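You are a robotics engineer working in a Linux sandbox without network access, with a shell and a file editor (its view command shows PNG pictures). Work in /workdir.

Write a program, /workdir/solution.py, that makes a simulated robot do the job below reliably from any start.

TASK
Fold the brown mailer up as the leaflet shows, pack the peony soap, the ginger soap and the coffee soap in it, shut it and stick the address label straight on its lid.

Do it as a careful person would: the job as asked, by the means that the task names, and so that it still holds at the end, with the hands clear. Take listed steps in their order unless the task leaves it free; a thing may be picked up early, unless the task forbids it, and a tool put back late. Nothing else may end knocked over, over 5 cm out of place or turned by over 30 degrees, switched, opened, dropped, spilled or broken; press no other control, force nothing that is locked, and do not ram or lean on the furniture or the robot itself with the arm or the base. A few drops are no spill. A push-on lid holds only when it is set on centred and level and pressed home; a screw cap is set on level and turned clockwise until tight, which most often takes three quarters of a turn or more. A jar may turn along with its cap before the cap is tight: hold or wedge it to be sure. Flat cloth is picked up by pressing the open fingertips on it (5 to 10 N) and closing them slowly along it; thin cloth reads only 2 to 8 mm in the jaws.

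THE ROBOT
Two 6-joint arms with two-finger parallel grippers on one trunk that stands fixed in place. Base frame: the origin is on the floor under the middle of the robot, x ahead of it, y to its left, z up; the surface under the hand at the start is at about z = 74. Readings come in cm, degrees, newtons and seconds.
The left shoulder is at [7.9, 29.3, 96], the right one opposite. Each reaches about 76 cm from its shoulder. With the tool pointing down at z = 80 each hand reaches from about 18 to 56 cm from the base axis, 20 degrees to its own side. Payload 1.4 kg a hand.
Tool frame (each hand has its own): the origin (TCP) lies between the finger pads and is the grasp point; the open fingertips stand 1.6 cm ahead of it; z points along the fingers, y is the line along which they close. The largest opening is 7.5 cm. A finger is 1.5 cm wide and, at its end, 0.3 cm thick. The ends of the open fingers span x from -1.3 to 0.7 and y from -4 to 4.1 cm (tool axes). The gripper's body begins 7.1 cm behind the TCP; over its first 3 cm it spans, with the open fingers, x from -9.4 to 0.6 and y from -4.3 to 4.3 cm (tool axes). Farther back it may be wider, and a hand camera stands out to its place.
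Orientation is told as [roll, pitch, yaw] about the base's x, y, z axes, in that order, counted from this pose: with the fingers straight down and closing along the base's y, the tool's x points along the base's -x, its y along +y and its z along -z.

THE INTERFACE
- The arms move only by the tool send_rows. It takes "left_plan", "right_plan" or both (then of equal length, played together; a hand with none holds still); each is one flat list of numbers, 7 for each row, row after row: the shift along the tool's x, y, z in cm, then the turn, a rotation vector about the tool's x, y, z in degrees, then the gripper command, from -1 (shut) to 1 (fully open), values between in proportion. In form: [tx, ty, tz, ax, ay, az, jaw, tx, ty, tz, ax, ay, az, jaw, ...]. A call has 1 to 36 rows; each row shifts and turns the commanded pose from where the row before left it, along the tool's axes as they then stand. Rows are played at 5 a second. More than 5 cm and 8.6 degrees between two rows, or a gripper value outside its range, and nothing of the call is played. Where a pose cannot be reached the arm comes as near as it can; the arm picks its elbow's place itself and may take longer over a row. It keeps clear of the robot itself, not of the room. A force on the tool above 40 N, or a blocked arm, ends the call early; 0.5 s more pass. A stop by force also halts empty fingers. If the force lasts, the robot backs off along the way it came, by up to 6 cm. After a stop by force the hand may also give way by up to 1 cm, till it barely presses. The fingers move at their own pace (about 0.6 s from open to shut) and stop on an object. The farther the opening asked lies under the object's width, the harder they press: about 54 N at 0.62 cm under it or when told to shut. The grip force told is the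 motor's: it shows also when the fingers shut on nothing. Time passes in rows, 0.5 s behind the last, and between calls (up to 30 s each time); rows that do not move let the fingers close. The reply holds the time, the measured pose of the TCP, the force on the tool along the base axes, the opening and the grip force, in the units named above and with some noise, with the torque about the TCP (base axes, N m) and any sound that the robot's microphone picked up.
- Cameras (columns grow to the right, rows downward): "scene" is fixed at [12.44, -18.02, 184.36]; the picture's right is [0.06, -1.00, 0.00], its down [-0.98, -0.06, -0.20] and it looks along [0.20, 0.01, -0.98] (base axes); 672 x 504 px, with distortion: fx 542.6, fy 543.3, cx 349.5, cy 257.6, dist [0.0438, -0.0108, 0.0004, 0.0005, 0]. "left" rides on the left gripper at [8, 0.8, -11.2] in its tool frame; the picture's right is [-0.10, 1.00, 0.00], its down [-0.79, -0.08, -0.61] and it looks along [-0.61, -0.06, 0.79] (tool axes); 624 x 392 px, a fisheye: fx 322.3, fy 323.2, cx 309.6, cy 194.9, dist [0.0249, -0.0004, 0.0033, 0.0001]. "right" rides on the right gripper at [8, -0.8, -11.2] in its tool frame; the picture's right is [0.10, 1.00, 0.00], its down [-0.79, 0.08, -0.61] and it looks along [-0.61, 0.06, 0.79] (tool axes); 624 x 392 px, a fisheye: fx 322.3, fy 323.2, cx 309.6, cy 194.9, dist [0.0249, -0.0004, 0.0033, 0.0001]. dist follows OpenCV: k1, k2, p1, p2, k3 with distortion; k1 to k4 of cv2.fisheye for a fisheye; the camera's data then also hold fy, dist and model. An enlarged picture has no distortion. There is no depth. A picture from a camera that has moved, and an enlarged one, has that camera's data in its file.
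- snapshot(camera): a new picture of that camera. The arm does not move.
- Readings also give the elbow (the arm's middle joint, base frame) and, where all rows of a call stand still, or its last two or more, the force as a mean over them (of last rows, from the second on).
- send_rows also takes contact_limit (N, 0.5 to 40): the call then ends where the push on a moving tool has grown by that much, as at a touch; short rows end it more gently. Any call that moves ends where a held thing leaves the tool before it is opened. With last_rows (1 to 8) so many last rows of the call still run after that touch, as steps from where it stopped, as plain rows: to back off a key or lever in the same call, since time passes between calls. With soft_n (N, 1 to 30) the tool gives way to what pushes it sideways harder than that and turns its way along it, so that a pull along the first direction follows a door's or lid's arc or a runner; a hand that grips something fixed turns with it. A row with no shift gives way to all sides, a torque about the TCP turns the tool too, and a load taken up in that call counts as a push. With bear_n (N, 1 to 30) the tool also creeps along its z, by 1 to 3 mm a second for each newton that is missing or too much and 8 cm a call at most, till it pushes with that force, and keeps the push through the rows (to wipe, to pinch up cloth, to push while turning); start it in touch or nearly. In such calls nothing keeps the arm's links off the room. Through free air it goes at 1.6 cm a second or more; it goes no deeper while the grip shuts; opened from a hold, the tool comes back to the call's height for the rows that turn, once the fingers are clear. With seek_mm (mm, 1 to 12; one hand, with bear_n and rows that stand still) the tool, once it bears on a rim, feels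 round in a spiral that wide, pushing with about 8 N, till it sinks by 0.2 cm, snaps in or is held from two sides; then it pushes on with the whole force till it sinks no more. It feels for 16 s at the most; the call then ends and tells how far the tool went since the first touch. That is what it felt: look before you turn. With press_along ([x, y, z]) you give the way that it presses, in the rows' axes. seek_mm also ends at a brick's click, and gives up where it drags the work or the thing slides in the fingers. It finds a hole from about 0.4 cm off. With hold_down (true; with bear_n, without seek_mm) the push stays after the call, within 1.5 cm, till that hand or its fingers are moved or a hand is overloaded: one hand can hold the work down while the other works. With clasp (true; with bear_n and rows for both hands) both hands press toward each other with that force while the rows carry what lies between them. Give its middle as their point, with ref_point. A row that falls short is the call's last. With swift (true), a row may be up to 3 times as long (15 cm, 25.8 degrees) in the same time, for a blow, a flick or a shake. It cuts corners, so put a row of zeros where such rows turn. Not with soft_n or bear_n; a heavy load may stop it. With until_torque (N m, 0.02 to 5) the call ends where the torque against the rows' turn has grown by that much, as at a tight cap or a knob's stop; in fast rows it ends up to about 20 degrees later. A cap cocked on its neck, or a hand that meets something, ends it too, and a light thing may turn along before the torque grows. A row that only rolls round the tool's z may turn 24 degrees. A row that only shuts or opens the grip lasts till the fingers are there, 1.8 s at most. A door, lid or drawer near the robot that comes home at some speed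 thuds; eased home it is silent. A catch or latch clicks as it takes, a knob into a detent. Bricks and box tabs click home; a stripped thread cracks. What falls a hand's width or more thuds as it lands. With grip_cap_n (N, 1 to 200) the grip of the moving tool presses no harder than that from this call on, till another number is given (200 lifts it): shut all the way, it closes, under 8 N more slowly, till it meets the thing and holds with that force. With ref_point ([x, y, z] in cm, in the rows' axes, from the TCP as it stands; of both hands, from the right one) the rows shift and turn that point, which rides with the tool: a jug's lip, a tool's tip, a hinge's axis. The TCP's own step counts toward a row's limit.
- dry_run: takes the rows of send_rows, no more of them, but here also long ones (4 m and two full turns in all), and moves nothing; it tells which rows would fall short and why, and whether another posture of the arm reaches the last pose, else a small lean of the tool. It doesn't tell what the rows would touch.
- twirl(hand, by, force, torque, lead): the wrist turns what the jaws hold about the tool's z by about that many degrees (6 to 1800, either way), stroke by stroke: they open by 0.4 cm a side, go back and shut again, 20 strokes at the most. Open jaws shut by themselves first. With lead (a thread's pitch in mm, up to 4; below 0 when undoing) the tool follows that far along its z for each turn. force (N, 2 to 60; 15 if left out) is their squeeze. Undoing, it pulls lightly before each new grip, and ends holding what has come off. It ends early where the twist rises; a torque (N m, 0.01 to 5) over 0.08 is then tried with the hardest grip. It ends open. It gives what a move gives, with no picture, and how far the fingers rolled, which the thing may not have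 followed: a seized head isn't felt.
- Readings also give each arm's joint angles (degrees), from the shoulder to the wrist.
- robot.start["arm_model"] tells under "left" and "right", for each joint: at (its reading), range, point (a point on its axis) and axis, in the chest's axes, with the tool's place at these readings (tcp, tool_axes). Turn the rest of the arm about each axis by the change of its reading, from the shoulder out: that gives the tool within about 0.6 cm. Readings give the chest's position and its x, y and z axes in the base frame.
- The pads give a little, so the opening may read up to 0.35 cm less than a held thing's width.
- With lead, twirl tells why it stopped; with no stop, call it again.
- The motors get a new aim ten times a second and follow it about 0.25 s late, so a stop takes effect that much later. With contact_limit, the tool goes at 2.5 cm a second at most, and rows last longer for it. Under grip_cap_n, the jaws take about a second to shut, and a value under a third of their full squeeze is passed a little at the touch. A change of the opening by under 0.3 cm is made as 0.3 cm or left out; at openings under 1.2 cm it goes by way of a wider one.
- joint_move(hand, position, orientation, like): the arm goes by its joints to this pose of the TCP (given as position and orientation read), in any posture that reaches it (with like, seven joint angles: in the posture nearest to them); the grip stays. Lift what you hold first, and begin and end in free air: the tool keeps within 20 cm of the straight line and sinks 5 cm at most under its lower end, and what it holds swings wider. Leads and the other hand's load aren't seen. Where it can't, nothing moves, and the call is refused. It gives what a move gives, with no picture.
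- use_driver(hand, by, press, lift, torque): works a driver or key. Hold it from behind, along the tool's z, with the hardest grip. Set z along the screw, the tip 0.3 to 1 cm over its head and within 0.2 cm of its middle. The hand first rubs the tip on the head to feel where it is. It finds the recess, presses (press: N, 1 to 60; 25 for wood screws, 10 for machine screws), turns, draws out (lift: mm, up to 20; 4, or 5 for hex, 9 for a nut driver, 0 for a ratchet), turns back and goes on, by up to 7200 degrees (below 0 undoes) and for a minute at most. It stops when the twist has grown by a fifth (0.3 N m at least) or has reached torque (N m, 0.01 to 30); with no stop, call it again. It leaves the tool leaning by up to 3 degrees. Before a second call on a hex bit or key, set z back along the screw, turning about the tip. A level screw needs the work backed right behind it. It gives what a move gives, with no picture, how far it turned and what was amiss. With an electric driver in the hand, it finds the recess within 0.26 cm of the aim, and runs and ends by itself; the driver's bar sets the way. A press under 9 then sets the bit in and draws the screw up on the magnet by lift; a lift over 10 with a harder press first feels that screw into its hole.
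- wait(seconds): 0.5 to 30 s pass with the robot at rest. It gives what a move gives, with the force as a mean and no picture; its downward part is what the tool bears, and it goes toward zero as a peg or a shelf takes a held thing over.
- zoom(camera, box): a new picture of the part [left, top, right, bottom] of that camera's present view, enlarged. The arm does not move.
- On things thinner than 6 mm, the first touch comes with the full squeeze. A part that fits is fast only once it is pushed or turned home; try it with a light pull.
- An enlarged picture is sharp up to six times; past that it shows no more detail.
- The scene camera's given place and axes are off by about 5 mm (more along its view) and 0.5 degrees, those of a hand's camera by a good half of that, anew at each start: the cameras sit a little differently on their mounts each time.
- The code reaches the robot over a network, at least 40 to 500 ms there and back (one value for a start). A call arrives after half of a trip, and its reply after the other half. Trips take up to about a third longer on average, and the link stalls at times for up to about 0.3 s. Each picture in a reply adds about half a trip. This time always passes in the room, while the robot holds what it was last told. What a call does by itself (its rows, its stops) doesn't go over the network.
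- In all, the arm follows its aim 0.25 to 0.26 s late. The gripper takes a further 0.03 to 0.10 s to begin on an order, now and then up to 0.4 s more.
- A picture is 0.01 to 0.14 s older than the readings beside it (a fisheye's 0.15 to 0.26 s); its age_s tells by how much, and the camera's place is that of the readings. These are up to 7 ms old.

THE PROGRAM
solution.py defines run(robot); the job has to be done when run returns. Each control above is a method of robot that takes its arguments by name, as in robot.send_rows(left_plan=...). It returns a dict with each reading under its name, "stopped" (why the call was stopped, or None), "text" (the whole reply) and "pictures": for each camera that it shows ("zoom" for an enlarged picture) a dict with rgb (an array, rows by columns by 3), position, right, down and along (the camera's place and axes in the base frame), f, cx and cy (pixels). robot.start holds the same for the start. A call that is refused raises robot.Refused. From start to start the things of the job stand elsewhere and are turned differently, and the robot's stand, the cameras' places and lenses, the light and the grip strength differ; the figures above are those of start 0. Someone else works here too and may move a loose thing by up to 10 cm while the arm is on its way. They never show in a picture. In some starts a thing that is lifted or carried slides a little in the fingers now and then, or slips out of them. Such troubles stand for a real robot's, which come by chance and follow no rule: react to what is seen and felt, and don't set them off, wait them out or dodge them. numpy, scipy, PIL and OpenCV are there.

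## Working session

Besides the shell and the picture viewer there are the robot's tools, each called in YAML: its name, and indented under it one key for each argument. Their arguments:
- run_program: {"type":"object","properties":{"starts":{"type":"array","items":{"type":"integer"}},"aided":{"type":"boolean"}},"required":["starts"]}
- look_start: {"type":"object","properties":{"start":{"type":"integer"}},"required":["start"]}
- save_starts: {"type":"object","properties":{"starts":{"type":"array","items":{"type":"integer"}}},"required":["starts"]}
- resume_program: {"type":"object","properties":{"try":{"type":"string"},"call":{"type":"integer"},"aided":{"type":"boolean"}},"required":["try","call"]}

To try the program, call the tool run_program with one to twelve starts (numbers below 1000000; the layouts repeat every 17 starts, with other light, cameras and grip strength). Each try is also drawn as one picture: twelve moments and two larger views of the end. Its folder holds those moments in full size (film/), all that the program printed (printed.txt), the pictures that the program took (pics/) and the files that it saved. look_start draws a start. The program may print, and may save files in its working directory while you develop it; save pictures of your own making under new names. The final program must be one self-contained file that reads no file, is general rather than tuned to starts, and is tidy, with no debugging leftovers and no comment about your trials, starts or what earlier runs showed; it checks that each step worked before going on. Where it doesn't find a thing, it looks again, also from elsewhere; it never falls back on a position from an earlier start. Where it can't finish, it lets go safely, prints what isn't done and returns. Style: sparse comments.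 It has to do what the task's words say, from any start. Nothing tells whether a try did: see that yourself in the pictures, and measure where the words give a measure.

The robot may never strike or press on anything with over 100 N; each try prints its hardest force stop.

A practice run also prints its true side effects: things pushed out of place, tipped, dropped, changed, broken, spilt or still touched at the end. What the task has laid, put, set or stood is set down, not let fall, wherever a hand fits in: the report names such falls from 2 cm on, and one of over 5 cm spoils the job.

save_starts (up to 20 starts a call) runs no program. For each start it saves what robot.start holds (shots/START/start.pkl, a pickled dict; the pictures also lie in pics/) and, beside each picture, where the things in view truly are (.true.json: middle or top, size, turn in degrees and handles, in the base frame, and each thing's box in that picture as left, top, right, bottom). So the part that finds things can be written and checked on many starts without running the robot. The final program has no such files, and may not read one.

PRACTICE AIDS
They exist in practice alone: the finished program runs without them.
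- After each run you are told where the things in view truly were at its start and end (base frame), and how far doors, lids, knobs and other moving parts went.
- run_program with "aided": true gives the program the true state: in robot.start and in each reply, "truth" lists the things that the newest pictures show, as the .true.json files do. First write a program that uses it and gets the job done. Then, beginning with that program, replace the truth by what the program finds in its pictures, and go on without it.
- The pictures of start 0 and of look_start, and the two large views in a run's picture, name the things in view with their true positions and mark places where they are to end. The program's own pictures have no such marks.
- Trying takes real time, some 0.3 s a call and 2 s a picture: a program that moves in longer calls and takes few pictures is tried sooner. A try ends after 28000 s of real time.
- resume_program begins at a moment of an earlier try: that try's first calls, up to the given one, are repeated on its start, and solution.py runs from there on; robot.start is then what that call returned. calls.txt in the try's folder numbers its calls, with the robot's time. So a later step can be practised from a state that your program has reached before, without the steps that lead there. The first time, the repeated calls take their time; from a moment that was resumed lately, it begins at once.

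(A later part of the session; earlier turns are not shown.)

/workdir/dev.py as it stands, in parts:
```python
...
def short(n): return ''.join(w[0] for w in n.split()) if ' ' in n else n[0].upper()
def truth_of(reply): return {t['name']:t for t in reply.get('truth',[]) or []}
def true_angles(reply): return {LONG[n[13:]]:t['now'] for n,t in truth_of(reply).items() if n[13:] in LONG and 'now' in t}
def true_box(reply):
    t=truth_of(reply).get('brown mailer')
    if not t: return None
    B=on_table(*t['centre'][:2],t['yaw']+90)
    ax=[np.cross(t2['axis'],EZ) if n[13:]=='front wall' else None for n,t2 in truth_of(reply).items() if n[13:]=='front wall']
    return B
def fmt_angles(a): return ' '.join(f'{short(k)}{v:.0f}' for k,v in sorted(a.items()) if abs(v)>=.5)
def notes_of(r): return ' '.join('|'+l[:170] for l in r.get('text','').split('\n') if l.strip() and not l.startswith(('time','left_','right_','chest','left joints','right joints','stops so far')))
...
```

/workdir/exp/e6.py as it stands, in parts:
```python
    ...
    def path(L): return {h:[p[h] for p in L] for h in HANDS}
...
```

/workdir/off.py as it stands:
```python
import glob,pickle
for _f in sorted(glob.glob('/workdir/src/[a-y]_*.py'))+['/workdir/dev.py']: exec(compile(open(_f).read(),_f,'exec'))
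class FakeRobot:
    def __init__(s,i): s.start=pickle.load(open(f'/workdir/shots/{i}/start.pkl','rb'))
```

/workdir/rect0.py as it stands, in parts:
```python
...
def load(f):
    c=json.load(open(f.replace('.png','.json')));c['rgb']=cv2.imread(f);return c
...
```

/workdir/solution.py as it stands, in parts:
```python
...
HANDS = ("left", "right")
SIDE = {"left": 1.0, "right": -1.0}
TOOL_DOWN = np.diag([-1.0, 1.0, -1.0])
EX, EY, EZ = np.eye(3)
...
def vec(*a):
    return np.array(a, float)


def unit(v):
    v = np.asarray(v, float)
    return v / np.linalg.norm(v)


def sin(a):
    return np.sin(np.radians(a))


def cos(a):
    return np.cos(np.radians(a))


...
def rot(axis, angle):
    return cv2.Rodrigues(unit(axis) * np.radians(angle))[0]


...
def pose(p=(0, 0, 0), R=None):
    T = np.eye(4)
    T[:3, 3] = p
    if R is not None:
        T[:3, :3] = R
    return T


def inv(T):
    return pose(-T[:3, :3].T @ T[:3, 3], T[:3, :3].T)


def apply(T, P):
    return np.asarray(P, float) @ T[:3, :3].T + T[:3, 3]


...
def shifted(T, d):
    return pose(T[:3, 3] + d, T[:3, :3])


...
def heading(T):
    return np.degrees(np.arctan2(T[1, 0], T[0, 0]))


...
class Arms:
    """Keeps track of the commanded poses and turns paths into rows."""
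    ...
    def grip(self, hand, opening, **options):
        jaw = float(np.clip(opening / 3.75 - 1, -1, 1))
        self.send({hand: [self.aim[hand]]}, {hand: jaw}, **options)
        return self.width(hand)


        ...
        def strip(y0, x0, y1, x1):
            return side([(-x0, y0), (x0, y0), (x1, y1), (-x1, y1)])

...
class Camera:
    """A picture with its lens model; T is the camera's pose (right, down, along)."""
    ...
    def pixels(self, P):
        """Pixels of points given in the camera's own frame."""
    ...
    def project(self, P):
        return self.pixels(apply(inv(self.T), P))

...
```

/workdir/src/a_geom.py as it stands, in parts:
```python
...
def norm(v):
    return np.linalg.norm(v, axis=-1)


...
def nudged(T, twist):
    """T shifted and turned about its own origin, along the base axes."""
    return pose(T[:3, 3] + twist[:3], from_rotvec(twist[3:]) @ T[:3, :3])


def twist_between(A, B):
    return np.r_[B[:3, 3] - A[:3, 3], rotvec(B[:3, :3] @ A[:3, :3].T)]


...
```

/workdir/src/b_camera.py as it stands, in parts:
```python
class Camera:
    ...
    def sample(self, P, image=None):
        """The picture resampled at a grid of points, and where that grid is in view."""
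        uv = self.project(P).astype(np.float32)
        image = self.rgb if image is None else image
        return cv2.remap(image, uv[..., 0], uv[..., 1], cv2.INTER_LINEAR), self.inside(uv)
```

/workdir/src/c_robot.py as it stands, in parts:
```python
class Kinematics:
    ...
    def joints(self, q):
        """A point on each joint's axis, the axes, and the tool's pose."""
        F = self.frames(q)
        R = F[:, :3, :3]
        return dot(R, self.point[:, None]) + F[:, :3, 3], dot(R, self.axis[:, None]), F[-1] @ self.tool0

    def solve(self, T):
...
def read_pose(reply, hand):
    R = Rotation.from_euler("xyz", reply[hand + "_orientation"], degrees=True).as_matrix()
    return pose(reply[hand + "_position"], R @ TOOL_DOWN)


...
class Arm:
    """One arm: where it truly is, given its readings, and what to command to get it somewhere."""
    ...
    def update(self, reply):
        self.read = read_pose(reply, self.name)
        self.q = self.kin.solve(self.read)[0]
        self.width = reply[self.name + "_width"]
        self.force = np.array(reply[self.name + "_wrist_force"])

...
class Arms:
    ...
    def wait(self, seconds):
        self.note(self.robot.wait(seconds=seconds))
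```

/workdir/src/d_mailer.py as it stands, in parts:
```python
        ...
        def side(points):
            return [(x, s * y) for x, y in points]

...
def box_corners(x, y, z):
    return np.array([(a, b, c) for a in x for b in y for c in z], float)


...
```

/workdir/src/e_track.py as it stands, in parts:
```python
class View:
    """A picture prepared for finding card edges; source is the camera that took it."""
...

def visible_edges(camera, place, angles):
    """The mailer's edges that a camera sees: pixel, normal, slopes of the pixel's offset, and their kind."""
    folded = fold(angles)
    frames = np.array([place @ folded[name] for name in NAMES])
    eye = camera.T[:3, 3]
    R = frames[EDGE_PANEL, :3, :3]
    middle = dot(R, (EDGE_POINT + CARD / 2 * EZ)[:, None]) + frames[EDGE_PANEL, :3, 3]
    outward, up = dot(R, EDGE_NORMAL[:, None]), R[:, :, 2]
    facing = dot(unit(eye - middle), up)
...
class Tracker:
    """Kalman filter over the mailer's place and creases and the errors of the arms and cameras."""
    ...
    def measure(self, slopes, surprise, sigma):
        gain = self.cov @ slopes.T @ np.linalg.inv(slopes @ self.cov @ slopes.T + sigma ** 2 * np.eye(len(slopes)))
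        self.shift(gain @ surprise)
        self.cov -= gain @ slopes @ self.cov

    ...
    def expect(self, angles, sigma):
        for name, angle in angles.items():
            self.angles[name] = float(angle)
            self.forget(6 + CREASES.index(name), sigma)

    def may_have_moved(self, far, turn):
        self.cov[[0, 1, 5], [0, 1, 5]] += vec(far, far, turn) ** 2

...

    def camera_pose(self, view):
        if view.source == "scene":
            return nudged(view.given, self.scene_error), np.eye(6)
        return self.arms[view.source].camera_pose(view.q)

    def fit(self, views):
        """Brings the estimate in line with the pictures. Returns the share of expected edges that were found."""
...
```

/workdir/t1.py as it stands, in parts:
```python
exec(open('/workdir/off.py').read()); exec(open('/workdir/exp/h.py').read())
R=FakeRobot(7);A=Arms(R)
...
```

View /workdir/pics/a.png

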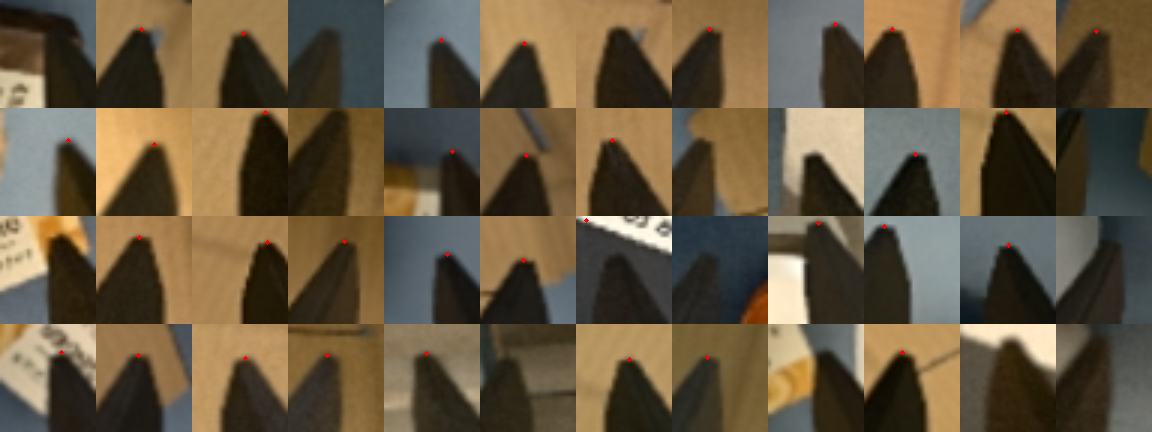

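```bash
cd /workdir; python3 - <<'E'
s=open('src/e_track.py').read()
s=s.replace('''def visible_edges(camera''','''def find_fingertip(rgb, guess):
    """The pixel of a dark fingertip against a bright ground, or None."""
    u, v = np.int32(guess)
    patch = np.float32(rgb[v - 18:v + 26, u - 20:u + 20].max(axis=2))
    patch = cv2.resize(patch, None, fx=4, fy=4, interpolation=cv2.INTER_CUBIC)
    dark, bright = np.percentile(patch[-24:], 15), np.median(patch[:64])
    if bright < 1.8 * dark + 20:
        return None
    labels = cv2.connectedComponents(np.uint8(patch < (dark + bright) / 2))[1]
    ys, xs = np.nonzero(labels == np.bincount(labels[-16:].ravel(), minlength=2)[1:].argmax() + 1)
    end = ys < ys.min() + 16
    if ys.min() == 0 or np.ptp(xs[end]) > 40:
        return None
    return vec(u - 20, v - 18) + (vec(xs[end].mean(), ys.min()) + 0.5) / 4 - 0.5


def visible_edges(camera''')
s=s.replace('''    def camera_pose(self, view):''','''    def fit_mount(self, hand, views):
        """Places the hand's camera by where the open fingertips appear in its pictures."""
        arm, cam = self.arms[hand], views[0].camera
        columns = np.arange(len(self.cov))[self.BLOCK[hand]][Arm.MOUNT]
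        for tip in (vec(0.6, 3.98, 1.6), vec(0.6, -3.98, 1.6)):
            def pixel(change):
                return cam.pixels(apply(inv(nudged(arm.eye, arm.error[Arm.MOUNT] + change)), tip))

            found = [find_fingertip(view.camera.rgb, pixel(0)) for view in views]
            found = [uv for uv in found if uv is not None and norm(uv - pixel(0)) < 17]
            if found:
                slopes = np.zeros((2, len(self.cov)))
                slopes[:, columns] = np.transpose([(pixel(0.01 * e) - pixel(0)) / 0.01 for e in np.eye(6)])
                self.measure(slopes, np.median(found, axis=0) - pixel(0), 0.8)

    def camera_pose(self, view):''')
open('src/e_track.py','w').write(s)
E
cat > src/h_job.py <<'E'


def facing(along, closing):
    """Tool axes for fingers that point along one direction and close along another."""
    z = unit(along)
    y = unit(closing - z * dot(z, np.asarray(closing, float)))
    return np.column_stack([np.cross(y, z), y, z])


def tilted(yaw=0.0, lean=0.0, toward=0.0):
    """Tool axes: fingers down, turned by yaw, then leant so that they point toward a compass direction."""
    return rot(rot(EZ, toward) @ -EY, lean) @ rot(EZ, yaw) @ TOOL_DOWN


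def tip_at(point, R, tip=(0.0, 0.0, 1.6)):
    """The tool pose with these axes that puts a point of the hand on the given point."""
    return pose(np.asarray(point, float) - R @ np.asarray(tip, float), R)


class Job:
    def __init__(self, robot):
        self.robot = robot
        self.arms = Arms(robot)
        self.track = Tracker(self.arms)
        self.scene = Camera(robot.start["pictures"]["scene"])

    @property
    def place(self):
        return self.track.place

    @property
    def angles(self):
        return self.track.angles

    def picture(self, source):
        if source in HANDS:
            return View(source, self.robot.snapshot(camera=source)["pictures"][source], self.arms)
        uv = self.scene.project(apply(self.place, box_corners((-14, 28), (-26, 26), (0, 16))))
        low, high = np.clip([uv.min(axis=0), uv.max(axis=0)], 0, self.scene.size).astype(int).tolist()
        return View(source, self.robot.zoom(camera="scene", box=low + high)["pictures"]["zoom"], self.arms)

    def look(self, *sources):
        views = [self.picture(source) for source in sources]
        self.found = self.track.fit(views)
        return views

    def move(self, paths, **options):
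        """Like Arms.move, with the poses given in the mailer's frame."""
        def placed(goal):
            return (self.place @ goal[0], goal[1]) if isinstance(goal, tuple) else self.place @ goal

        paths = {h: [placed(g) for g in (p if isinstance(p, list) else [p])] for h, p in paths.items()}
        return self.arms.move(paths, **options)

    def at(self, hand):
        return inv(self.place) @ self.arms[hand].at
E
cat > exp/h.py <<'E'

class Counted:
    def __init__(s,r,n=0): s.r=r;s.n=n;s.start=r.start;s.Refused=r.Refused;s.truth=r.start.get('truth');s.known={}
    def __getattr__(s,k):
        def f(**kw):
            s.n+=1;rep=getattr(s.r,k)(**kw)
            if 'truth' in rep: s.truth=rep['truth']
            return rep
        return f
def tru(J): return {'truth':J.robot.truth}
def ckpt(J,name):
    r=J.robot;J.robot=J.arms.robot=None;J.arms.reply={k:v for k,v in J.arms.reply.items() if k!='pictures'};J.ncalls=r.n
    pickle.dump(J.__dict__,open(f'ck_{name}.pkl','wb'));J.robot=J.arms.robot=r;print(f'== {name} call {r.n}',flush=True)
def begin(robot):
    if not _os.path.exists('/workdir/resume.txt'): return Job(Counted(robot)),False
    J=Job.__new__(Job);J.__dict__.update(pickle.load(open('/workdir/runs/'+open('/workdir/resume.txt').read().strip(),'rb')))
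    J.robot=J.arms.robot=Counted(robot,J.ncalls);return J,True
def S(J,tag,hands=HANDS,tip=(0,0,1.6)):
    out=[tag]
    for h in hands:
        T=J.at(h);G=inv(J.place)@J.arms[h].goal
        out.append(f"{h[0]}{apply(T,tip)} e{apply(T,tip)-apply(G,tip)}{twist_between(G,T)[3:].round(1)} f{(J.place[:3,:3].T@J.arms[h].force).round()} w{J.arms[h].width}")
    t=truth_of(tru(J)).get('brown mailer')
    if t: out.append(f"M{t['centre']} {t['yaw']+90} {t['tilt']}")
    print(' '.join(out),fmt_angles(true_angles(tru(J))),notes_of(J.arms.reply),flush=True)
_look=Job.look
def logged_look(J,*sources,tag=''):
    raw={};pic=View.__init__
    def grab(s,source,picture,arms): raw[source]=picture;pic(s,source,picture,arms)
    View.__init__=grab;views=[J.picture(s) for s in sources];View.__init__=pic
    r=J.arms.robot;J.arms.robot=None;J.arms.reply={k:v for k,v in J.arms.reply.items() if k!='pictures'}
    pickle.dump(dict(track=J.track,raw=raw,truth=r.truth,tag=tag),open(f'look_{r.n:03d}.pkl','wb'));J.arms.robot=r
    J.found=J.track.fit(views);ta=true_angles(tru(J))
    print(f'  look{r.n} {tag}',np.sum(list(J.found.values()),0),J.place[:2,3],'%.1f'%heading(J.place),' '.join(f'{short(k)}{J.angles[k]:.0f}/{v:.0f}' for k,v in ta.items() if abs(v-J.angles[k])>2.5),flush=True)
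    return views
Job.look=logged_look
def cheat(J,sigma=1.5):
    J.track.expect(true_angles(tru(J)),sigma)
def calibrate(J):
    J.track.place=true_box(J.robot.start)
    J.arms.move({h:shifted(J.arms[h].goal,EZ*2) for h in HANDS})
    V=[]
    for yaw,lean,x,y,z in ((-80,15,0,17,12),(-20,10,-1,14,11),(-110,30,2,13,10)):
        J.move({h:tip_at((x,SIDE[h]*y,z),tilted(SIDE[h]*yaw,lean,-SIDE[h]*60)) for h in HANDS},rest=3,spin=40)
        V+=J.look(*HANDS);S(J,'cal')
    for h in HANDS: J.track.fit_mount(h,[v for v in V if v.source==h]);print(h,J.arms[h].error[Arm.MOUNT])
    J.look(*HANDS)
E
cat > exp/e8.py <<'E'
def run(robot):
    J,resumed=begin(robot)
    if not resumed:
        calibrate(J);ckpt(J,'cal')
        J.move({'left':tip_at((0,6,9),tilted(0)),'right':tip_at((-8,-17,12),tilted(-90,20,90))},rest=3)
        robot=J.robot
        pickle.dump(dict(p=robot.zoom(camera='right',box=[156,20,468,216])['pictures'],q=robot.snapshot(camera='right')['pictures'],arms={h:J.arms[h].at for h in HANDS},cam=J.arms['right'].camera_pose(J.arms['right'].q)[0]),open('side.pkl','wb'))
        J.move({'right':tip_at((-2,-17,14),tilted(60,20,60))})
    h='left';inner=(0,-3.9,1.6)
    R0=tilted(0,1.5,-90)
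    P=lambda z,a=0,w=7.5:tip_at((0,17.6,z),rot(EX,a)@R0,(0,-w/2-.15,1.6))
    J.move({h:[P(8),P(2)]},rest=3);J.look(h);J.move({h:P(1.5)},rest=2);S(J,'over',[h],inner)
    J.move({h:P(-2.2)},speed=6,rest=1);S(J,'down',[h],inner)
    J.arms.grip({h:0},grip_cap_n=10);S(J,'clamp',[h],inner)
    for a in (15,30,45):
        J.move({h:P(-2.2,a,J.arms[h].width)},spin=30);S(J,f'a{a}',[h],inner)
    J.arms.grip({h:7.5},grip_cap_n=200);J.move({h:P(8,45)});S(J,'off',[h])
    J.move({h:P(12,0)},rest=2);cheat(J);J.look(h,'scene')
E
cat > build.sh <<'E'
#!/bin/bash
# build.sh exp/file.py [resume checkpoint] : sources + dev helpers + experiment -> solution.py
cd /workdir; cat src/[a-y]_*.py dev.py exp/h.py $1 > solution.py; python3 -m py_compile solution.py
if [ -n "$2" ]; then echo $2 > resume.txt; else rm -f resume.txt; fi
E
./build.sh exp/e8.py
```

```text
(no output)
```

run_program:
  starts: [7]
  aided: true

```text
start 7: the program crashed; ended at 7 s after 4 calls; force stops 0; side effects: none; picture: runs/018_start7/film.png
truly, at the start (base frame, cm): brown mailer middle [41.6, 1.4, 74.1], turned -86.0 degrees; peony soap middle [32.1, 31.6, 75.0], turned -152.0 degrees; brown mailer inside top [42.0, 1.4, 74.3], turned -86.0 degrees; ginger soap middle [64.1, 34.7, 75.0], turned 90.0 degrees; coffee soap middle [45.1, 31.7, 75.0], turned -13.0 degrees; address label middle [32.9, -31.5, 81.6], turned -106.0 degrees; foot bung middle [34.0, -45.5, 75.7], turned -90.0 degrees; label feeder middle [38.0, -32.9, 77.7], turned -106.0 degrees; mould pipe middle [34.0, -55.0, 79.5], turned 0.0 degrees; brown mailer left inner wall middle [40.0, 23.0, 74.1], turned to 0.0 degrees (shut 90.0, open 0.0); brown mailer left wall top middle [40.2, 19.3, 74.1],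 turned to 0.0 degrees (shut 90.0, open 0.0); foot bung middle [43.5, -45.5, 75.7], turned -90.0 degrees; mould pipe middle [43.5, -55.0, 79.5], turned 0.0 degrees; brown mailer left front ear middle [31.5, 13.8, 74.1], turned to -0.0 degrees (shut 90.0, open 0.0); brown mailer left outer wall middle [40.5, 15.6, 74.1], turned to -0.0 degrees (shut 90.0, open 0.0); brown mailer left back ear middle [49.7, 15.2, 74.1], turned to 0.0 degrees (shut 90.0, open 0.0)
truly, at the end (base frame, cm): brown mailer middle [41.6, 1.4, 74.1], turned -86.0 degrees; peony soap middle [32.1, 31.6, 75.0], turned -152.0 degrees; brown mailer inside top [42.0, 1.4, 74.3], turned -86.0 degrees; ginger soap middle [64.1, 34.7, 75.0], turned 90.0 degrees; coffee soap middle [45.1, 31.7, 75.0], turned -13.0 degrees; address label middle [32.9, -31.5, 81.6], turned -106.0 degrees; brown mailer left wall top middle [40.2, 19.3, 74.1], turned to 0.0 degrees (shut 90.0, open 0.0); brown mailer right wall top middle [42.9, -16.5, 74.1], turned to 0.0 degrees (shut 90.0, open 0.0); brown mailer right outer wall middle [42.6, -12.8, 74.1], turned to -0.0 degrees (shut 90.0, open 0.0); brown mailer left outer wall middle [40.5, 15.6, 74.1], turned to -0.0 degrees (shut 90.0, open 0.0); brown mailer left inner wall middle [40.0, 23.0, 74.1], turned to 0.0 degrees (shut 90.0, open 0.0); brown mailer right inner wall middle [43.2, -20.2, 74.1], turned to 0.0 degrees (shut 90.0, open 0.0); brown mailer right front ear middle [33.4, -12.4, 74.1], turned to -0.0 degrees (shut 90.0, open 0.0); brown mailer left front ear middle [31.5, 13.8, 74.1], turned to -0.0 degrees (shut 90.0, open 0.0); brown mailer right back ear middle [51.7, -11.0, 74.1], turned to 0.0 degrees (shut 90.0, open 0.0); brown mailer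 left back ear middle [49.7, 15.2, 74.1], turned to 0.0 degrees (shut 90.0, open 0.0)
truly, parts that move: brown mailer left inner wall turns from 90 (shut) to 0 (open) degrees: 0 at the start, 0 to 0 on the way, 0 at the end; brown mailer left wall top turns from 90 (shut) to 0 (open) degrees: 0 at the start, 0 to 0 on the way, 0 at the end; brown mailer left front ear turns from 90 (shut) to 0 (open) degrees: -0 at the start, -0 to -0 on the way, -0 at the end; brown mailer left outer wall turns from 90 (shut) to 0 (open) degrees: -0 at the start, -0 to -0 on the way, -0 at the end; brown mailer left back ear turns from 90 (shut) to 0 (open) degrees: 0 at the start, 0 to 0 on the way, 0 at the end; brown mailer right wall top turns from 90 (shut) to 0 (open) degrees: 0 at the start, 0 to 0 on the way, 0 at the end; brown mailer right outer wall turns from 90 (shut) to 0 (open) degrees: -0 at the start, -0 to -0 on the way, -0 at the end; brown mailer right inner wall turns from 90 (shut) to 0 (open) degrees: 0 at the start, 0 to 0 on the way, 0 at the end
Traceback (most recent call last):
  File "solution.py", line 906, in run
    calibrate(J);ckpt(J,'cal')
    ~~~~~~~~~^^^
  File "solution.py", line 900, in calibrate
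    V+=J.look(*HANDS);S(J,'cal')
       ~~~~~~^^^^^^^^
  File "solution.py", line 887, in logged_look
    pickle.dump(dict(track=J.track,raw=raw,truth=r.truth,tag=tag),open(f'look_{r.n:03d}.pkl','wb'));J.arms.robot=r
    ~~~~~~~~~~~^^^^^^^^^^^^^^^^^^^^^^^^^^^^^^^^^^^^^^^^^^^^^^^^^^^^^^^^^^^^^^^^^^^^^^^^^^^^^^^^^^^^
_pickle.PicklingError: Can't pickle <class '<run_path>.Tracker'>: import of module '<run_path>' failed
```

```bash
cd /workdir; cat >> dev.py <<'E'
class _P(pickle.Pickler):
    def persistent_id(s,o): return o.__name__ if isinstance(o,type) and globals().get(o.__name__) is o and o.__name__!='Rotation' else None
class _U(pickle.Unpickler):
    def persistent_load(s,n): return globals()[n]
def dump(o,p):
    with open(p,'wb') as f: _P(f).dump(o)
def load(p): return _U(open(p,'rb')).load()
E
python3 - <<'E'
s=open('/workdir/exp/h.py').read()
s=s.replace("pickle.dump(J.__dict__,open(f'ck_{name}.pkl','wb'))","dump(J.__dict__,f'ck_{name}.pkl')")
s=s.replace("pickle.load(open('/workdir/runs/'+open('/workdir/resume.txt').read().strip(),'rb'))","load('/workdir/runs/'+open('/workdir/resume.txt').read().strip())")
s=s.replace("pickle.dump(dict(track=J.track,raw=raw,truth=r.truth,tag=tag),open(f'look_{r.n:03d}.pkl','wb'))","dump(dict(track=J.track,raw=raw,truth=r.truth,tag=tag),f'look_{r.n:03d}.pkl')")
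open('/workdir/exp/h.py','w').write(s)
E
cat > t2.py <<'E'
exec(open('/workdir/off.py').read())
A=Arms(FakeRobot(7));T=Tracker(A);A.robot=None;dump(T,'/tmp/x.pkl');print(load('/tmp/x.pkl').arms['left'].at)
E
python3 t2.py; ./build.sh exp/e8.py
```

```text
[[-1.    0.01  0.01 32.84]
 [ 0.01  1.   -0.   28.62]
 [-0.01  0.   -1.   95.48]
 [ 0.    0.    0.    1.  ]]
```

run_program:
  starts: [7]
  aided: true

```text
start 7: the program ran to its end; ended at 52 s after 29 calls; force stops 0; side effects: none; picture: runs/019_start7/film.png
truly, at the start (base frame, cm): brown mailer middle [41.6, 1.4, 74.1], turned -86.0 degrees; peony soap middle [32.1, 31.6, 75.0], turned -152.0 degrees; brown mailer inside top [42.0, 1.4, 74.3], turned -86.0 degrees; ginger soap middle [64.1, 34.7, 75.0], turned 90.0 degrees; coffee soap middle [45.1, 31.7, 75.0], turned -13.0 degrees; address label middle [32.9, -31.5, 81.6], turned -106.0 degrees; foot bung middle [34.0, -45.5, 75.7], turned -90.0 degrees; label feeder middle [38.0, -32.9, 77.7], turned -106.0 degrees; mould pipe middle [34.0, -55.0, 79.5], turned 0.0 degrees; brown mailer left inner wall middle [40.0, 23.0, 74.1], turned to 0.0 degrees (shut 90.0, open 0.0); brown mailer left wall top middle [40.2, 19.3, 74.1], turned to 0.0 degrees (shut 90.0, open 0.0); foot bung middle [43.5, -45.5, 75.7], turned -90.0 degrees; mould pipe middle [43.5, -55.0, 79.5], turned 0.0 degrees; brown mailer left front ear middle [31.5, 13.8, 74.1], turned to -0.0 degrees (shut 90.0, open 0.0); brown mailer left outer wall middle [40.5, 15.6, 74.1], turned to -0.0 degrees (shut 90.0, open 0.0); brown mailer left back ear middle [49.7, 15.2, 74.1], turned to 0.0 degrees (shut 90.0, open 0.0)
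truly, at the end (base frame, cm): brown mailer middle [41.1, 1.4, 74.2], turned -87.0 degrees; peony soap middle [32.1, 31.6, 75.0], turned -152.0 degrees; brown mailer inside top [41.5, 1.4, 74.3], turned -87.0 degrees; ginger soap middle [64.1, 34.7, 75.0], turned 90.0 degrees; coffee soap middle [45.1, 31.7, 75.0], turned -13.0 degrees; address label middle [32.9, -31.5, 81.6], turned -106.0 degrees; brown mailer right wall top middle [41.9, -16.6, 74.2], turned to 0.0 degrees (shut 90.0, open 0.0); brown mailer right inner wall middle [42.1, -20.3, 74.2], turned to 0.0 degrees (shut 90.0, open 0.0); brown mailer right outer wall middle [41.7, -12.9, 74.2], turned to 0.0 degrees (shut 90.0, open 0.0); brown mailer left inner wall middle [40.1, 22.9, 75.2], turned to 17.6 degrees (shut 90.0, open 0.0); brown mailer right front ear middle [32.5, -12.1, 74.2], turned to 0.0 degrees (shut 90.0, open 0.0); brown mailer left wall top middle [40.3, 19.4, 74.2], turned to 0.0 degrees (shut 90.0, open 0.0); brown mailer left outer wall middle [40.5, 15.6, 74.1], turned to -0.0 degrees (shut 90.0, open 0.0); label feeder middle [38.0, -32.9, 77.7], turned -106.0 degrees; brown mailer right back ear middle [50.8, -11.3, 74.2], turned to 0.0 degrees (shut 90.0, open 0.0); brown mailer left front ear middle [31.4, 14.1, 74.2], turned to 0.0 degrees (shut 90.0, open 0.0)
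truly, parts that move: brown mailer left inner wall turns from 90 (shut) to 0 (open) degrees: 0 at the start, 0 to 42.7 on the way, 17.6 at the end; brown mailer left wall top turns from 90 (shut) to 0 (open) degrees: 0 at the start, -0.1 to 4.9 on the way, 0 at the end; brown mailer left front ear turns from 90 (shut) to 0 (open) degrees: -0 at the start, -0 to -0 on the way, 0 at the end; brown mailer left outer wall turns from 90 (shut) to 0 (open) degrees: -0 at the start, -0.1 to -0 on the way, -0 at the end; brown mailer left back ear turns from 90 (shut) to 0 (open) degrees: 0 at the start, 0 to 0 on the way, 0 at the end; brown mailer right wall top turns from 90 (shut) to 0 (open) degrees: 0 at the start, 0 to 0 on the way, 0 at the end; brown mailer right outer wall turns from 90 (shut) to 0 (open) degrees: -0 at the start, -0 to -0 on the way, 0 at the end; brown mailer right inner wall turns from 90 (shut) to 0 (open) degrees: 0 at the start, 0 to 0 on the way, 0 at the end
  look4  [440 451] [41.83  1.57] 4.2 
cal l[-0.39 17.14 11.68] e[-0.2   0.29 -0.32][0.4 0.4 2.8] f[1. 0. 4.] w7.5 r[ -0.44 -16.89  11.83] e[-0.14  0.26 -0.17][ 0.4 -0.5  0.3] f[-8. -3. -1.] w7.5 M[41.6, 1.4, 74.1] 4.0 0  
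  look7  [425 433] [41.74  1.48] 4.2 
cal l[-0.87 14.07 11.  ] e[ 0.03 -0.01 -0.  ][ 0.4 -0.  -0. ] f[-6.  2. -0.] w7.5 r[ -1.1  -13.94  10.93] e[-0.19 -0.02 -0.07][ 0.   0.2 -0.2] f[-9. -3. -1.] w7.5 M[41.6, 1.4, 74.1] 4.0 0  
  look10  [406 416] [41.69  1.47] 4.4 
cal l[ 1.84 13.06  9.75] e[-0.27  0.05 -0.24][0.2 0.6 0.2] f[ 7. -4. -1.] w7.5 r[  1.87 -13.18   9.74] e[-0.14 -0.18 -0.26][-0.5  0.3  0.3] f[ 6.  2. -1.] w7.5 M[41.6, 1.4, 74.1] 4.0 0  
left [ 0.17 -0.04  0.16 -0.02 -0.09  0.04]
right [ 0.26  0.17 -0.09 -0.11 -0.03 -0.06]
  look12  [408 419] [41.55  1.46] 4.5 
== cal call 12
  look18  [ 99 105] [41.55  1.47] 4.5 
over l[-0.24 17.78  1.45] e[-0.24  0.18 -0.05][-0.1  0.4  0.5] f[-2.  0.  2.] w7.5 M[41.6, 1.4, 74.1] 4.0 0  
down l[-0.25 17.76  0.08] e[-0.25  0.16  2.28][-0.3  0.8  0.7] f[-6.  2. 18.] w7.49 M[41.6, 1.4, 74.2] 4.0 0  
clamp l[-0.21 17.81  0.12] e[-0.21  0.21  2.32][-0.7  1.   0.9] f[-3.  2. 17.] w6.63 M[41.6, 1.7, 74.2] 4.0 0  
a15 l[-0.13 17.69  0.04] e[-0.13  0.52  2.34][ 0.9  0.9 -0.4] f[-5.  5. 12.] w6.37 M[41.3, 1.5, 74.2] 3.0 0 li14 lt3 
a30 l[-0.23 17.71 -0.07] e[-0.23  0.61  2.4 ][ 1.1  1.  -0.6] f[-4.  4. 12.] w6.31 M[41.2, 1.4, 74.2] 3.0 0 li28 lt4 
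a45 l[-0.21 17.87 -0.03] e[-0.21  0.7   2.58][ 1.8  1.4 -1.3] f[-5.  4. 10.] w6.04 M[41.1, 1.4, 74.2] 2.0 0 li43 lt5 
off l[ 0.67 20.38 10.57] e[ 0.67 -0.05 -0.12][-0.1 -2.1 -0.9] f[-2. -0. -1.] w7.5 M[41.1, 1.4, 74.2] 3.0 0 li18 
  look29  [213 339] [41.45  1.38] 3.1
```

```bash
cd /workdir; cat > ana8.py <<'E'
exec(open('/workdir/off.py').read())
D=pickle.load(open('runs/019_start7/side.pkl','rb'))
cam=Camera(D['q']['right']);g=cam.T.copy();z=Camera(D['p']['zoom']);z.T=D['cam']@inv(g)@z.T;cam.T=D['cam']
H=D['arms']['left'];ims=[]
for c,y0,(x0,x1,z0,z1,k) in ((z,-3.9,(-9,3,-8,3,50)),(cam,0,(-13,14,-22,3,22))):
    x,zz=np.meshgrid(np.arange(x0,x1,1/k),np.arange(z0,z1,1/k))
    im,ok=c.sample(apply(H,np.stack([x,0*x+y0,zz],-1)));im=(255*(im/255.)**.6).astype(np.uint8)
    st=1 if k>30 else 2
    for v in range(x0,x1):
        if v%st==0: cv2.line(im,((v-x0)*k,0),((v-x0)*k,999),(255,0,0) if v==0 else (255,255,0),1)
    for v in range(z0,z1):
        if v%st==0: cv2.line(im,(0,(v-z0)*k),(999,(v-z0)*k),(255,0,0) if v==0 else (255,255,0),1)
    ims.append(im)
print(apply(inv(H),cam.T[:3,3]))
cv2.imwrite('pics/a.png',np.hstack(ims)[...,::-1])
E
python3 ana8.py
```

```text
[-32.86 -23.52  -0.31]
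```

View /workdir/pics/a.png

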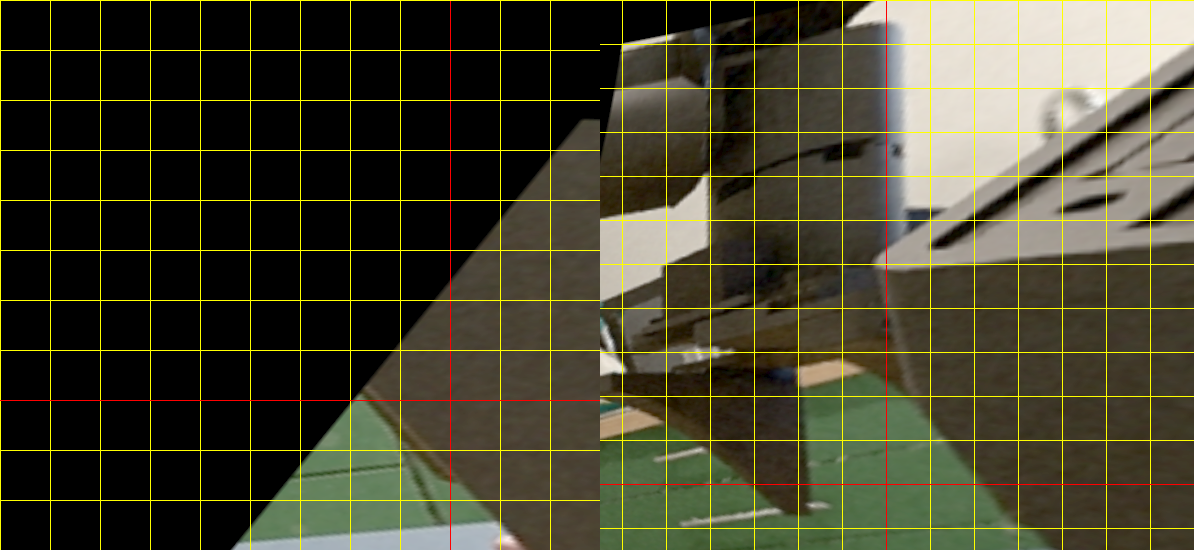

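```bash
cd /workdir; cat > exp/e9.py <<'E'
def run(robot):
    J,resumed=begin(robot)
    h='left';inner=(.3,3.9,1.6)
    R0=rot(EY,1.5)@tilted(-90,25,-90)
    P=lambda z,a=0,w=7.5:tip_at((-5.45,6,z),rot(EY,a)@R0,(.3,w/2+.15,1.6))
    J.move({h:[P(8),P(2)],'right':tip_at((2,-16,12),tilted(60,25,70))},rest=3);J.look(h);J.move({h:P(1.5)},rest=2);S(J,'over',[h],inner)
    J.move({h:P(-2.2)},speed=6,rest=1);S(J,'down',[h],inner)
    J.arms.grip({h:0},grip_cap_n=12);S(J,'clamp',[h],inner)
    for a in (20,40):
        J.move({h:P(-2.2,a,J.arms[h].width)},spin=30);S(J,f'a{a}',[h],inner)
    J.arms.grip({h:7.5},grip_cap_n=200);J.move({h:P(5,40)});S(J,'off',[h])
    R=rot(EY,-12)@tilted(-90,25,-90)
    Q=lambda x,z:tip_at((x,6,z),R,(.3,-3.75,1.6))
    hold=lambda z:(tip_at((0,-8,z),tilted(30,30,70)),0)
    J.move({h:Q(-14,6),'right':hold(4)},rest=2);cheat(J);J.track.may_have_moved(.5,2);J.look(h,'right');ckpt(J,'pried')
    J.move({h:Q(-13.5,.5),'right':hold(-2)},speed=8);S(J,'hold')
    a0=true_angles(tru(J))['front']
    def A(a,r=6.0): return Q(-5.9-r*cos(a),r*sin(a)-1.0)
    for a1 in (60,90,115,135):
        J.move({h:[A(a) for a in np.arange(a0,a1+1,5)]},speed=8,rest=1);S(J,f'to{a1}',[h])
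        J.move({h:[A(a,7.5) for a in np.arange(a1,max(a1-75,15),-10)]},speed=10,rest=1);S(J,'back',[h])
        J.arms.wait(3);S(J,'wait',[])
        a0=true_angles(tru(J))['front'];cheat(J);J.look(h)
        J.move({h:A(a0-5,7.5)})
E
./build.sh exp/e9.py 019_start7/ck_cal.pkl
```

```text
(no output)
```

resume_program:
  try: "019_start7"
  call: 12
  aided: true

```text
start 7: the program ran to its end; ended at 103 s after 33 calls; force stops 1, the hardest at 40 N; side effects: pack bench is still touched; picture: runs/020_start7/film.png
truly, at the start (base frame, cm): brown mailer middle [41.6, 1.4, 74.1], turned -86.0 degrees; peony soap middle [32.1, 31.6, 75.0], turned -152.0 degrees; brown mailer inside top [42.0, 1.4, 74.3], turned -86.0 degrees; ginger soap middle [64.1, 34.7, 75.0], turned 90.0 degrees; coffee soap middle [45.1, 31.7, 75.0], turned -13.0 degrees; address label middle [32.9, -31.5, 81.6], turned -106.0 degrees; foot bung middle [34.0, -45.5, 75.7], turned -90.0 degrees; label feeder middle [38.0, -32.9, 77.7], turned -106.0 degrees; mould pipe middle [34.0, -55.0, 79.5], turned 0.0 degrees; brown mailer left inner wall middle [40.0, 23.0, 74.1], turned to 0.0 degrees (shut 90.0, open 0.0); brown mailer left wall top middle [40.2, 19.3, 74.1], turned to 0.0 degrees (shut 90.0, open 0.0); foot bung middle [43.5, -45.5, 75.7], turned -90.0 degrees; mould pipe middle [43.5, -55.0, 79.5], turned 0.0 degrees; brown mailer left front ear middle [31.5, 13.8, 74.1], turned to -0.0 degrees (shut 90.0, open 0.0); brown mailer left outer wall middle [40.5, 15.6, 74.1], turned to -0.0 degrees (shut 90.0, open 0.0); brown mailer left back ear middle [49.7, 15.2, 74.1], turned to 0.0 degrees (shut 90.0, open 0.0)
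truly, at the end (base frame, cm): brown mailer middle [42.2, 2.1, 74.1], turned -88.0 degrees; peony soap middle [32.1, 31.6, 75.0], turned -152.0 degrees; brown mailer inside top [42.6, 2.1, 74.3], turned -88.0 degrees; ginger soap middle [64.1, 34.7, 75.0], turned 90.0 degrees; coffee soap middle [45.1, 31.7, 75.0], turned -13.0 degrees; address label middle [32.9, -31.5, 81.6], turned -106.0 degrees; brown mailer right outer wall middle [42.6, -12.1, 74.2], turned to 0.0 degrees (shut 90.0, open 0.0); brown mailer left front ear middle [32.7, 15.0, 74.2], turned to 0.1 degrees (shut 90.0, open 0.0); brown mailer front wall middle [32.9, 1.8, 74.2], turned to 0.4 degrees (shut 90.0, open 0.0); brown mailer right front ear middle [33.4, -11.3, 74.2], turned to 0.1 degrees (shut 90.0, open 0.0); brown mailer right wall top middle [42.7, -15.9, 74.2], turned to -0.0 degrees (shut 90.0, open 0.0); brown mailer right back ear middle [51.8, -10.8, 74.2], turned to 0.0 degrees (shut 90.0, open 0.0); brown mailer left outer wall middle [41.8, 16.3, 74.2], turned to 0.0 degrees (shut 90.0, open 0.0); brown mailer right inner wall middle [42.8, -19.6, 74.2], turned to -0.0 degrees (shut 90.0, open 0.0); brown mailer back wall middle [51.5, 2.4, 74.1], turned to -0.0 degrees (shut 90.0, open 0.0); brown mailer left wall top middle [41.7, 20.1, 74.2], turned to -0.0 degrees (shut 90.0, open 0.0)
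truly, parts that move: brown mailer left inner wall turns from 90 (shut) to 0 (open) degrees: 0 at the start, 0 to 0 on the way, -0 at the end; brown mailer left wall top turns from 90 (shut) to 0 (open) degrees: 0 at the start, 0 to 0 on the way, -0 at the end; brown mailer left front ear turns from 90 (shut) to 0 (open) degrees: -0 at the start, -0 to 0.1 on the way, 0.1 at the end; brown mailer left outer wall turns from 90 (shut) to 0 (open) degrees: -0 at the start, -0 to 0.1 on the way, 0 at the end; brown mailer left back ear turns from 90 (shut) to 0 (open) degrees: 0 at the start, 0 to 0.2 on the way, 0.2 at the end; brown mailer right wall top turns from 90 (shut) to 0 (open) degrees: 0 at the start, 0 to 0 on the way, -0 at the end; brown mailer right outer wall turns from 90 (shut) to 0 (open) degrees: -0 at the start, -0 to 0.2 on the way, 0 at the end; brown mailer right inner wall turns from 90 (shut) to 0 (open) degrees: 0 at the start, 0 to 0 on the way, -0 at the end
  look14  [119 119] [41.48  1.51] 4.3 
over l[-5.92  6.11  1.38] e[-0.47  0.11 -0.12][0.6 0.5 0.1] f[0. 1. 4.] w7.5 M[41.6, 1.4, 74.1] 4.0 0  
down l[-5.99  6.2   0.15] e[-0.54  0.2   2.35][0.8 0.8 0.7] f[-7.  8. 28.] w7.43 M[41.6, 1.4, 74.2] 4.0 0  
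clamp l[-4.69  5.79  0.25] e[ 0.76 -0.21  2.45][-0.8 -1.2  1.7] f[-3.  7. 30.] w3.27 M[41.6, 1.3, 74.2] 4.0 0  
a20 l[-3.89  5.62 -0.9 ] e[-0.41 -0.38  2.07][-1.2  2.8  2.4] f[-6.  3. 12.] w1.08 M[41.5, 1.3, 74.2] 4.0 0  
a40 l[-4.21  5.55 -2.25] e[-1.16 -0.45  2.08][0.1 3.9 2.8] f[-5.  1.  8.] w0.0 M[41.3, 1.2, 74.2] 5.0 0  
off l[-8.3   5.13  7.85] e[-0.02 -0.6   0.17][-1.6  0.3  0.8] f[ 8. -3. -0.] w7.5 M[41.9, 1.6, 74.2] 2.0 0 F0 
  look24  [334 350] [41.78  1.87] 2.4 
== pried call 24
hold l[-10.51   6.19   0.94] e[-0.66  0.46 -0.47][1.6 1.4 0.3] f[-1. -1.  3.] w7.5 r[-0.62 -8.16  0.37] e[-0.62 -0.16  2.37][ 0.4  1.5 -0.5] f[-4. -6. 19.] w0.0 M[42.0, 1.7, 74.1] 2.0 0 F0 
to60 l[-5.25  5.45  5.32] e[-0.04 -0.27  0.2 ][-0.4 -0.2  0.1] f[-6.  3.  0.] w7.5 M[42.1, 1.9, 74.1] 2.0 0 F0 
back l[-9.8   6.11  2.25] e[-0.49  0.39 -0.22][0.7 0.8 0.1] f[1. 2. 3.] w7.5 M[42.1, 1.9, 74.1] 2.0 0 F0 
wait M[42.1, 1.9, 74.1] 2.0 0 F0 
  look29  [138 146] [41.93  1.95] 2.1 
to90 l[-2.37  5.77  5.87] e[-0.17  0.04 -0.03][ 0.  -0.1  0.1] f[-7.  2.  0.] w7.5 M[42.2, 2.0, 74.1] 2.0 0 F0 
back l[-9.64  6.2   2.05] e[-0.33  0.47 -0.42][ 0.9  0.7 -0.1] f[2. 2. 4.] w7.5 M[42.2, 2.0, 74.1] 2.0 0 F0 
wait M[42.2, 2.0, 74.1] 2.0 0 F0 
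  look34  [130 143] [41.97  2.02] 2.1 
to115 l[0.36 5.76 5.21] e[ 0.03  0.03 -0.11][ 0.5 -0.1 -0.3] f[-7.  3.  1.] w7.5 M[42.2, 2.1, 74.1] 2.0 0 F0 
back l[-7.96  6.02  4.82] e[-0.4   0.3  -0.39][ 0.8  0.5 -0.3] f[ 4. -3. -2.] w7.5 M[42.2, 2.1, 74.1] 2.0 0 F0 
wait M[42.2, 2.1, 74.1] 2.0 0 F0 
  look39  [136 140] [41.97  2.05] 2.1 
to135 l[1.99 5.66 4.06] e[-0.03 -0.07 -0.05][ 0.  -0.1 -0.1] f[-8.  3.  2.] w7.5 M[42.2, 2.1, 74.1] 2.0 0 F0 
back l[-5.75  5.85  6.25] e[-0.33  0.12 -0.45][ 0.7  0.8 -0.3] f[ 5. -2. -2.] w7.5 M[42.2, 2.1, 74.1] 2.0 0  
wait M[42.2, 2.1, 74.1] 2.0 0  
  look44  [121 123] [41.98  2.07] 2.2
```

```bash
cd /workdir; cat > ana9.py <<'E'
exec(open('/workdir/off.py').read())
for j in range(6):
  print('joint',j)
  for st in (7,3,10):
    D=pickle.load(open(f'runs/015_start{st}/log.pkl','rb'))
    class R: start=D['start']
    A=Arms(R)
    for h in HANDS:
        K=A[h].kin;X=[];Y=[]
        for i,L in enumerate(D['log']):
            qa=K.solve(L['aim'][h])[0];d=(qa-L['q0'][h])[j];q=K.solve(read_pose(L['r2'],h))[0]
            pts,ax,T=K.joints(q);load=np.cross(apply(T,(-3,0,-10))-pts[j],-EZ)@ax[j]
            if j==1: load-=35
            if j==2: load-=22
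            if abs(d)>2.5 and i%3: s=np.sign(d);X.append([s,1,load/10,s*load/10]);Y.append((qa-q)[j])
        X=np.array(X);Y=np.array(Y)
        if len(Y)<6: continue
        out=[]
        for k in (2,4):
            c=np.linalg.solve(X[:,:k].T@X[:,:k]+1e-2*np.eye(k),X[:,:k].T@Y);out+=[c,round(float((Y-X[:,:k]@c).std()),2)]
        print('  ',st,h[0],len(Y),*out)
E
python3 ana9.py
```

```text
joint 0
   7 r 7 [ 0.33 -0.06] 0.07 [ 0.33 -0.06  0.    0.  ] 0.07
   3 l 11 [ 0.4  -0.16] 0.19 [ 0.4  -0.16  0.    0.  ] 0.19
   10 l 6 [ 0.39 -0.02] 0.21 [ 0.39 -0.02  0.    0.  ] 0.21
   10 r 6 [ 0.32 -0.05] 0.16 [ 0.32 -0.05  0.    0.  ] 0.16
joint 1
   7 l 13 [ 1.26 -0.11] 0.23 [ 1.23 -0.18 -0.04  0.29] 0.2
   7 r 12 [1.12 0.19] 0.24 [1.04 0.16 0.08 0.29] 0.17
   3 l 14 [1.16 0.08] 0.28 [ 1.23 -0.01  0.05  0.48] 0.14
   10 l 15 [1.28 0.05] 0.27 [ 1.01 -0.17  0.12  0.34] 0.24
joint 2
   7 l 18 [ 0.9  -0.15] 0.24 [ 0.84 -0.11 -0.1   0.18] 0.23
   7 r 21 [ 0.99 -0.4 ] 0.26 [ 0.93 -0.36 -0.07  0.17] 0.26
   3 l 18 [ 0.84 -0.49] 0.27 [ 0.97 -0.48 -0.07 -0.48] 0.26
   3 r 16 [ 1.08 -0.32] 0.35 [ 1.18 -0.43  0.41 -0.37] 0.34
   10 l 17 [ 0.79 -0.31] 0.48 [ 1.05 -0.58  0.72 -0.68] 0.47
   10 r 17 [ 0.99 -0.11] 0.32 [ 0.95 -0.04 -0.36 -0.01] 0.31
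joint 3
   7 l 12 [0.75 0.1 ] 0.19 [0.67 0.08 0.11 0.49] 0.13
   7 r 14 [0.8  0.05] 0.26 [ 0.54 -0.06  0.09  0.78] 0.18
   3 l 19 [0.61 0.36] 0.21 [ 0.58  0.4  -0.42  0.32] 0.2
   3 r 7 [ 0.58 -0.1 ] 0.17 [ 0.57 -0.09 -0.08  0.05] 0.17
   10 l 13 [0.75 0.  ] 0.22 [ 0.7  -0.02 -0.43  1.02] 0.11
   10 r 20 [0.81 0.15] 0.29 [0.76 0.09 0.35 0.3 ] 0.27
joint 4
joint 5
   7 l 6 [ 0.5  -0.23] 0.1 [ 0.51 -0.23 -0.41  0.42] 0.09
   7 r 6 [0.21 0.21] 0.14 [ 0.21  0.21 -0.1  -0.1 ] 0.14
   3 l 10 [ 0.7  -0.14] 0.15 [ 0.71 -0.14  0.03  0.98] 0.15
   10 l 6 [0.72 0.03] 0.18 [ 0.73  0.03 -0.25 -0.1 ] 0.18
   10 r 7 [ 0.52 -0.15] 0.24 [ 0.53 -0.15 -0.33  0.35] 0.24
```

```bash
cd /workdir; cat > ana10.py <<'E'
exec(open('/workdir/off.py').read())
for st in (7,3,10):
    D=pickle.load(open(f'runs/015_start{st}/log.pkl','rb'))
    class R: start=D['start']
    A=Arms(R)
    for h in HANDS:
        K=A[h].kin;X=[];Y=[]
        for i,L in enumerate(D['log']):
            qa=K.solve(L['aim'][h])[0];q=K.solve(read_pose(L['r2'],h))[0]
            pts,ax,T=K.joints(q);f=np.array(L['r2'][h+'_wrist_force']);m=100*np.array(L['r2'][h+'_torque'])
            X.append(qa-q);Y.append(dot(ax,np.cross(T[:3,3]-pts,f)+m))
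        X=np.array(X);Y=np.array(Y)
        c=np.array([np.polyfit(X[:,j],Y[:,j],1) for j in range(6)])
        print(st,h,'Ncm/deg',c[:,0].round(1),'zero at',-c[:,1]/c[:,0],'res',(Y-X*c[:,0]-c[:,1]).std(0).round(1))
E
python3 ana10.py
```

```text
7 left Ncm/deg [ -83.1   38.1 -256.6  100.5  -11.2   -9.2] zero at [-0.1  -0.83 -0.03 -0.07  0.09 -0.19] res [ 31.7  70.3  92.6 146.6  20.4  16.9]
7 right Ncm/deg [ -82.    58.6 -234.9  134.3   -2.3   -8.6] zero at [ 0.06 -0.11 -0.23 -0.14  0.06 -0.15] res [ 38.8  74.8  83.4 143.   17.1  15.4]
3 left Ncm/deg [ -85.6   50.7 -228.3   97.3    8.6  -20.1] zero at [-0.04 -0.19 -0.35  0.12 -0.02 -0.09] res [ 30.6  63.3  80.  142.6  18.2  22.2]
3 right Ncm/deg [ -85.2   41.  -232.    61.5    4.9  -10.2] zero at [ 0.01 -0.34 -0.13 -0.03  0.69 -0.32] res [ 49.2  78.8  96.6 178.5  16.3  19. ]
10 left Ncm/deg [-108.7   58.4 -249.9  133.    -2.   -18.1] zero at [ 0.08 -0.46 -0.18 -0.26  1.8   0.21] res [ 58.3  80.1 112.6 164.1  18.8  21.7]
10 right Ncm/deg [ -79.1   59.4 -223.9  104.3   -2.5   -4.8] zero at [-0.05 -0.43  0.01 -0.05  3.38 -0.27] res [ 45.8  68.6 107.3 141.3  17.9  22.5]
```

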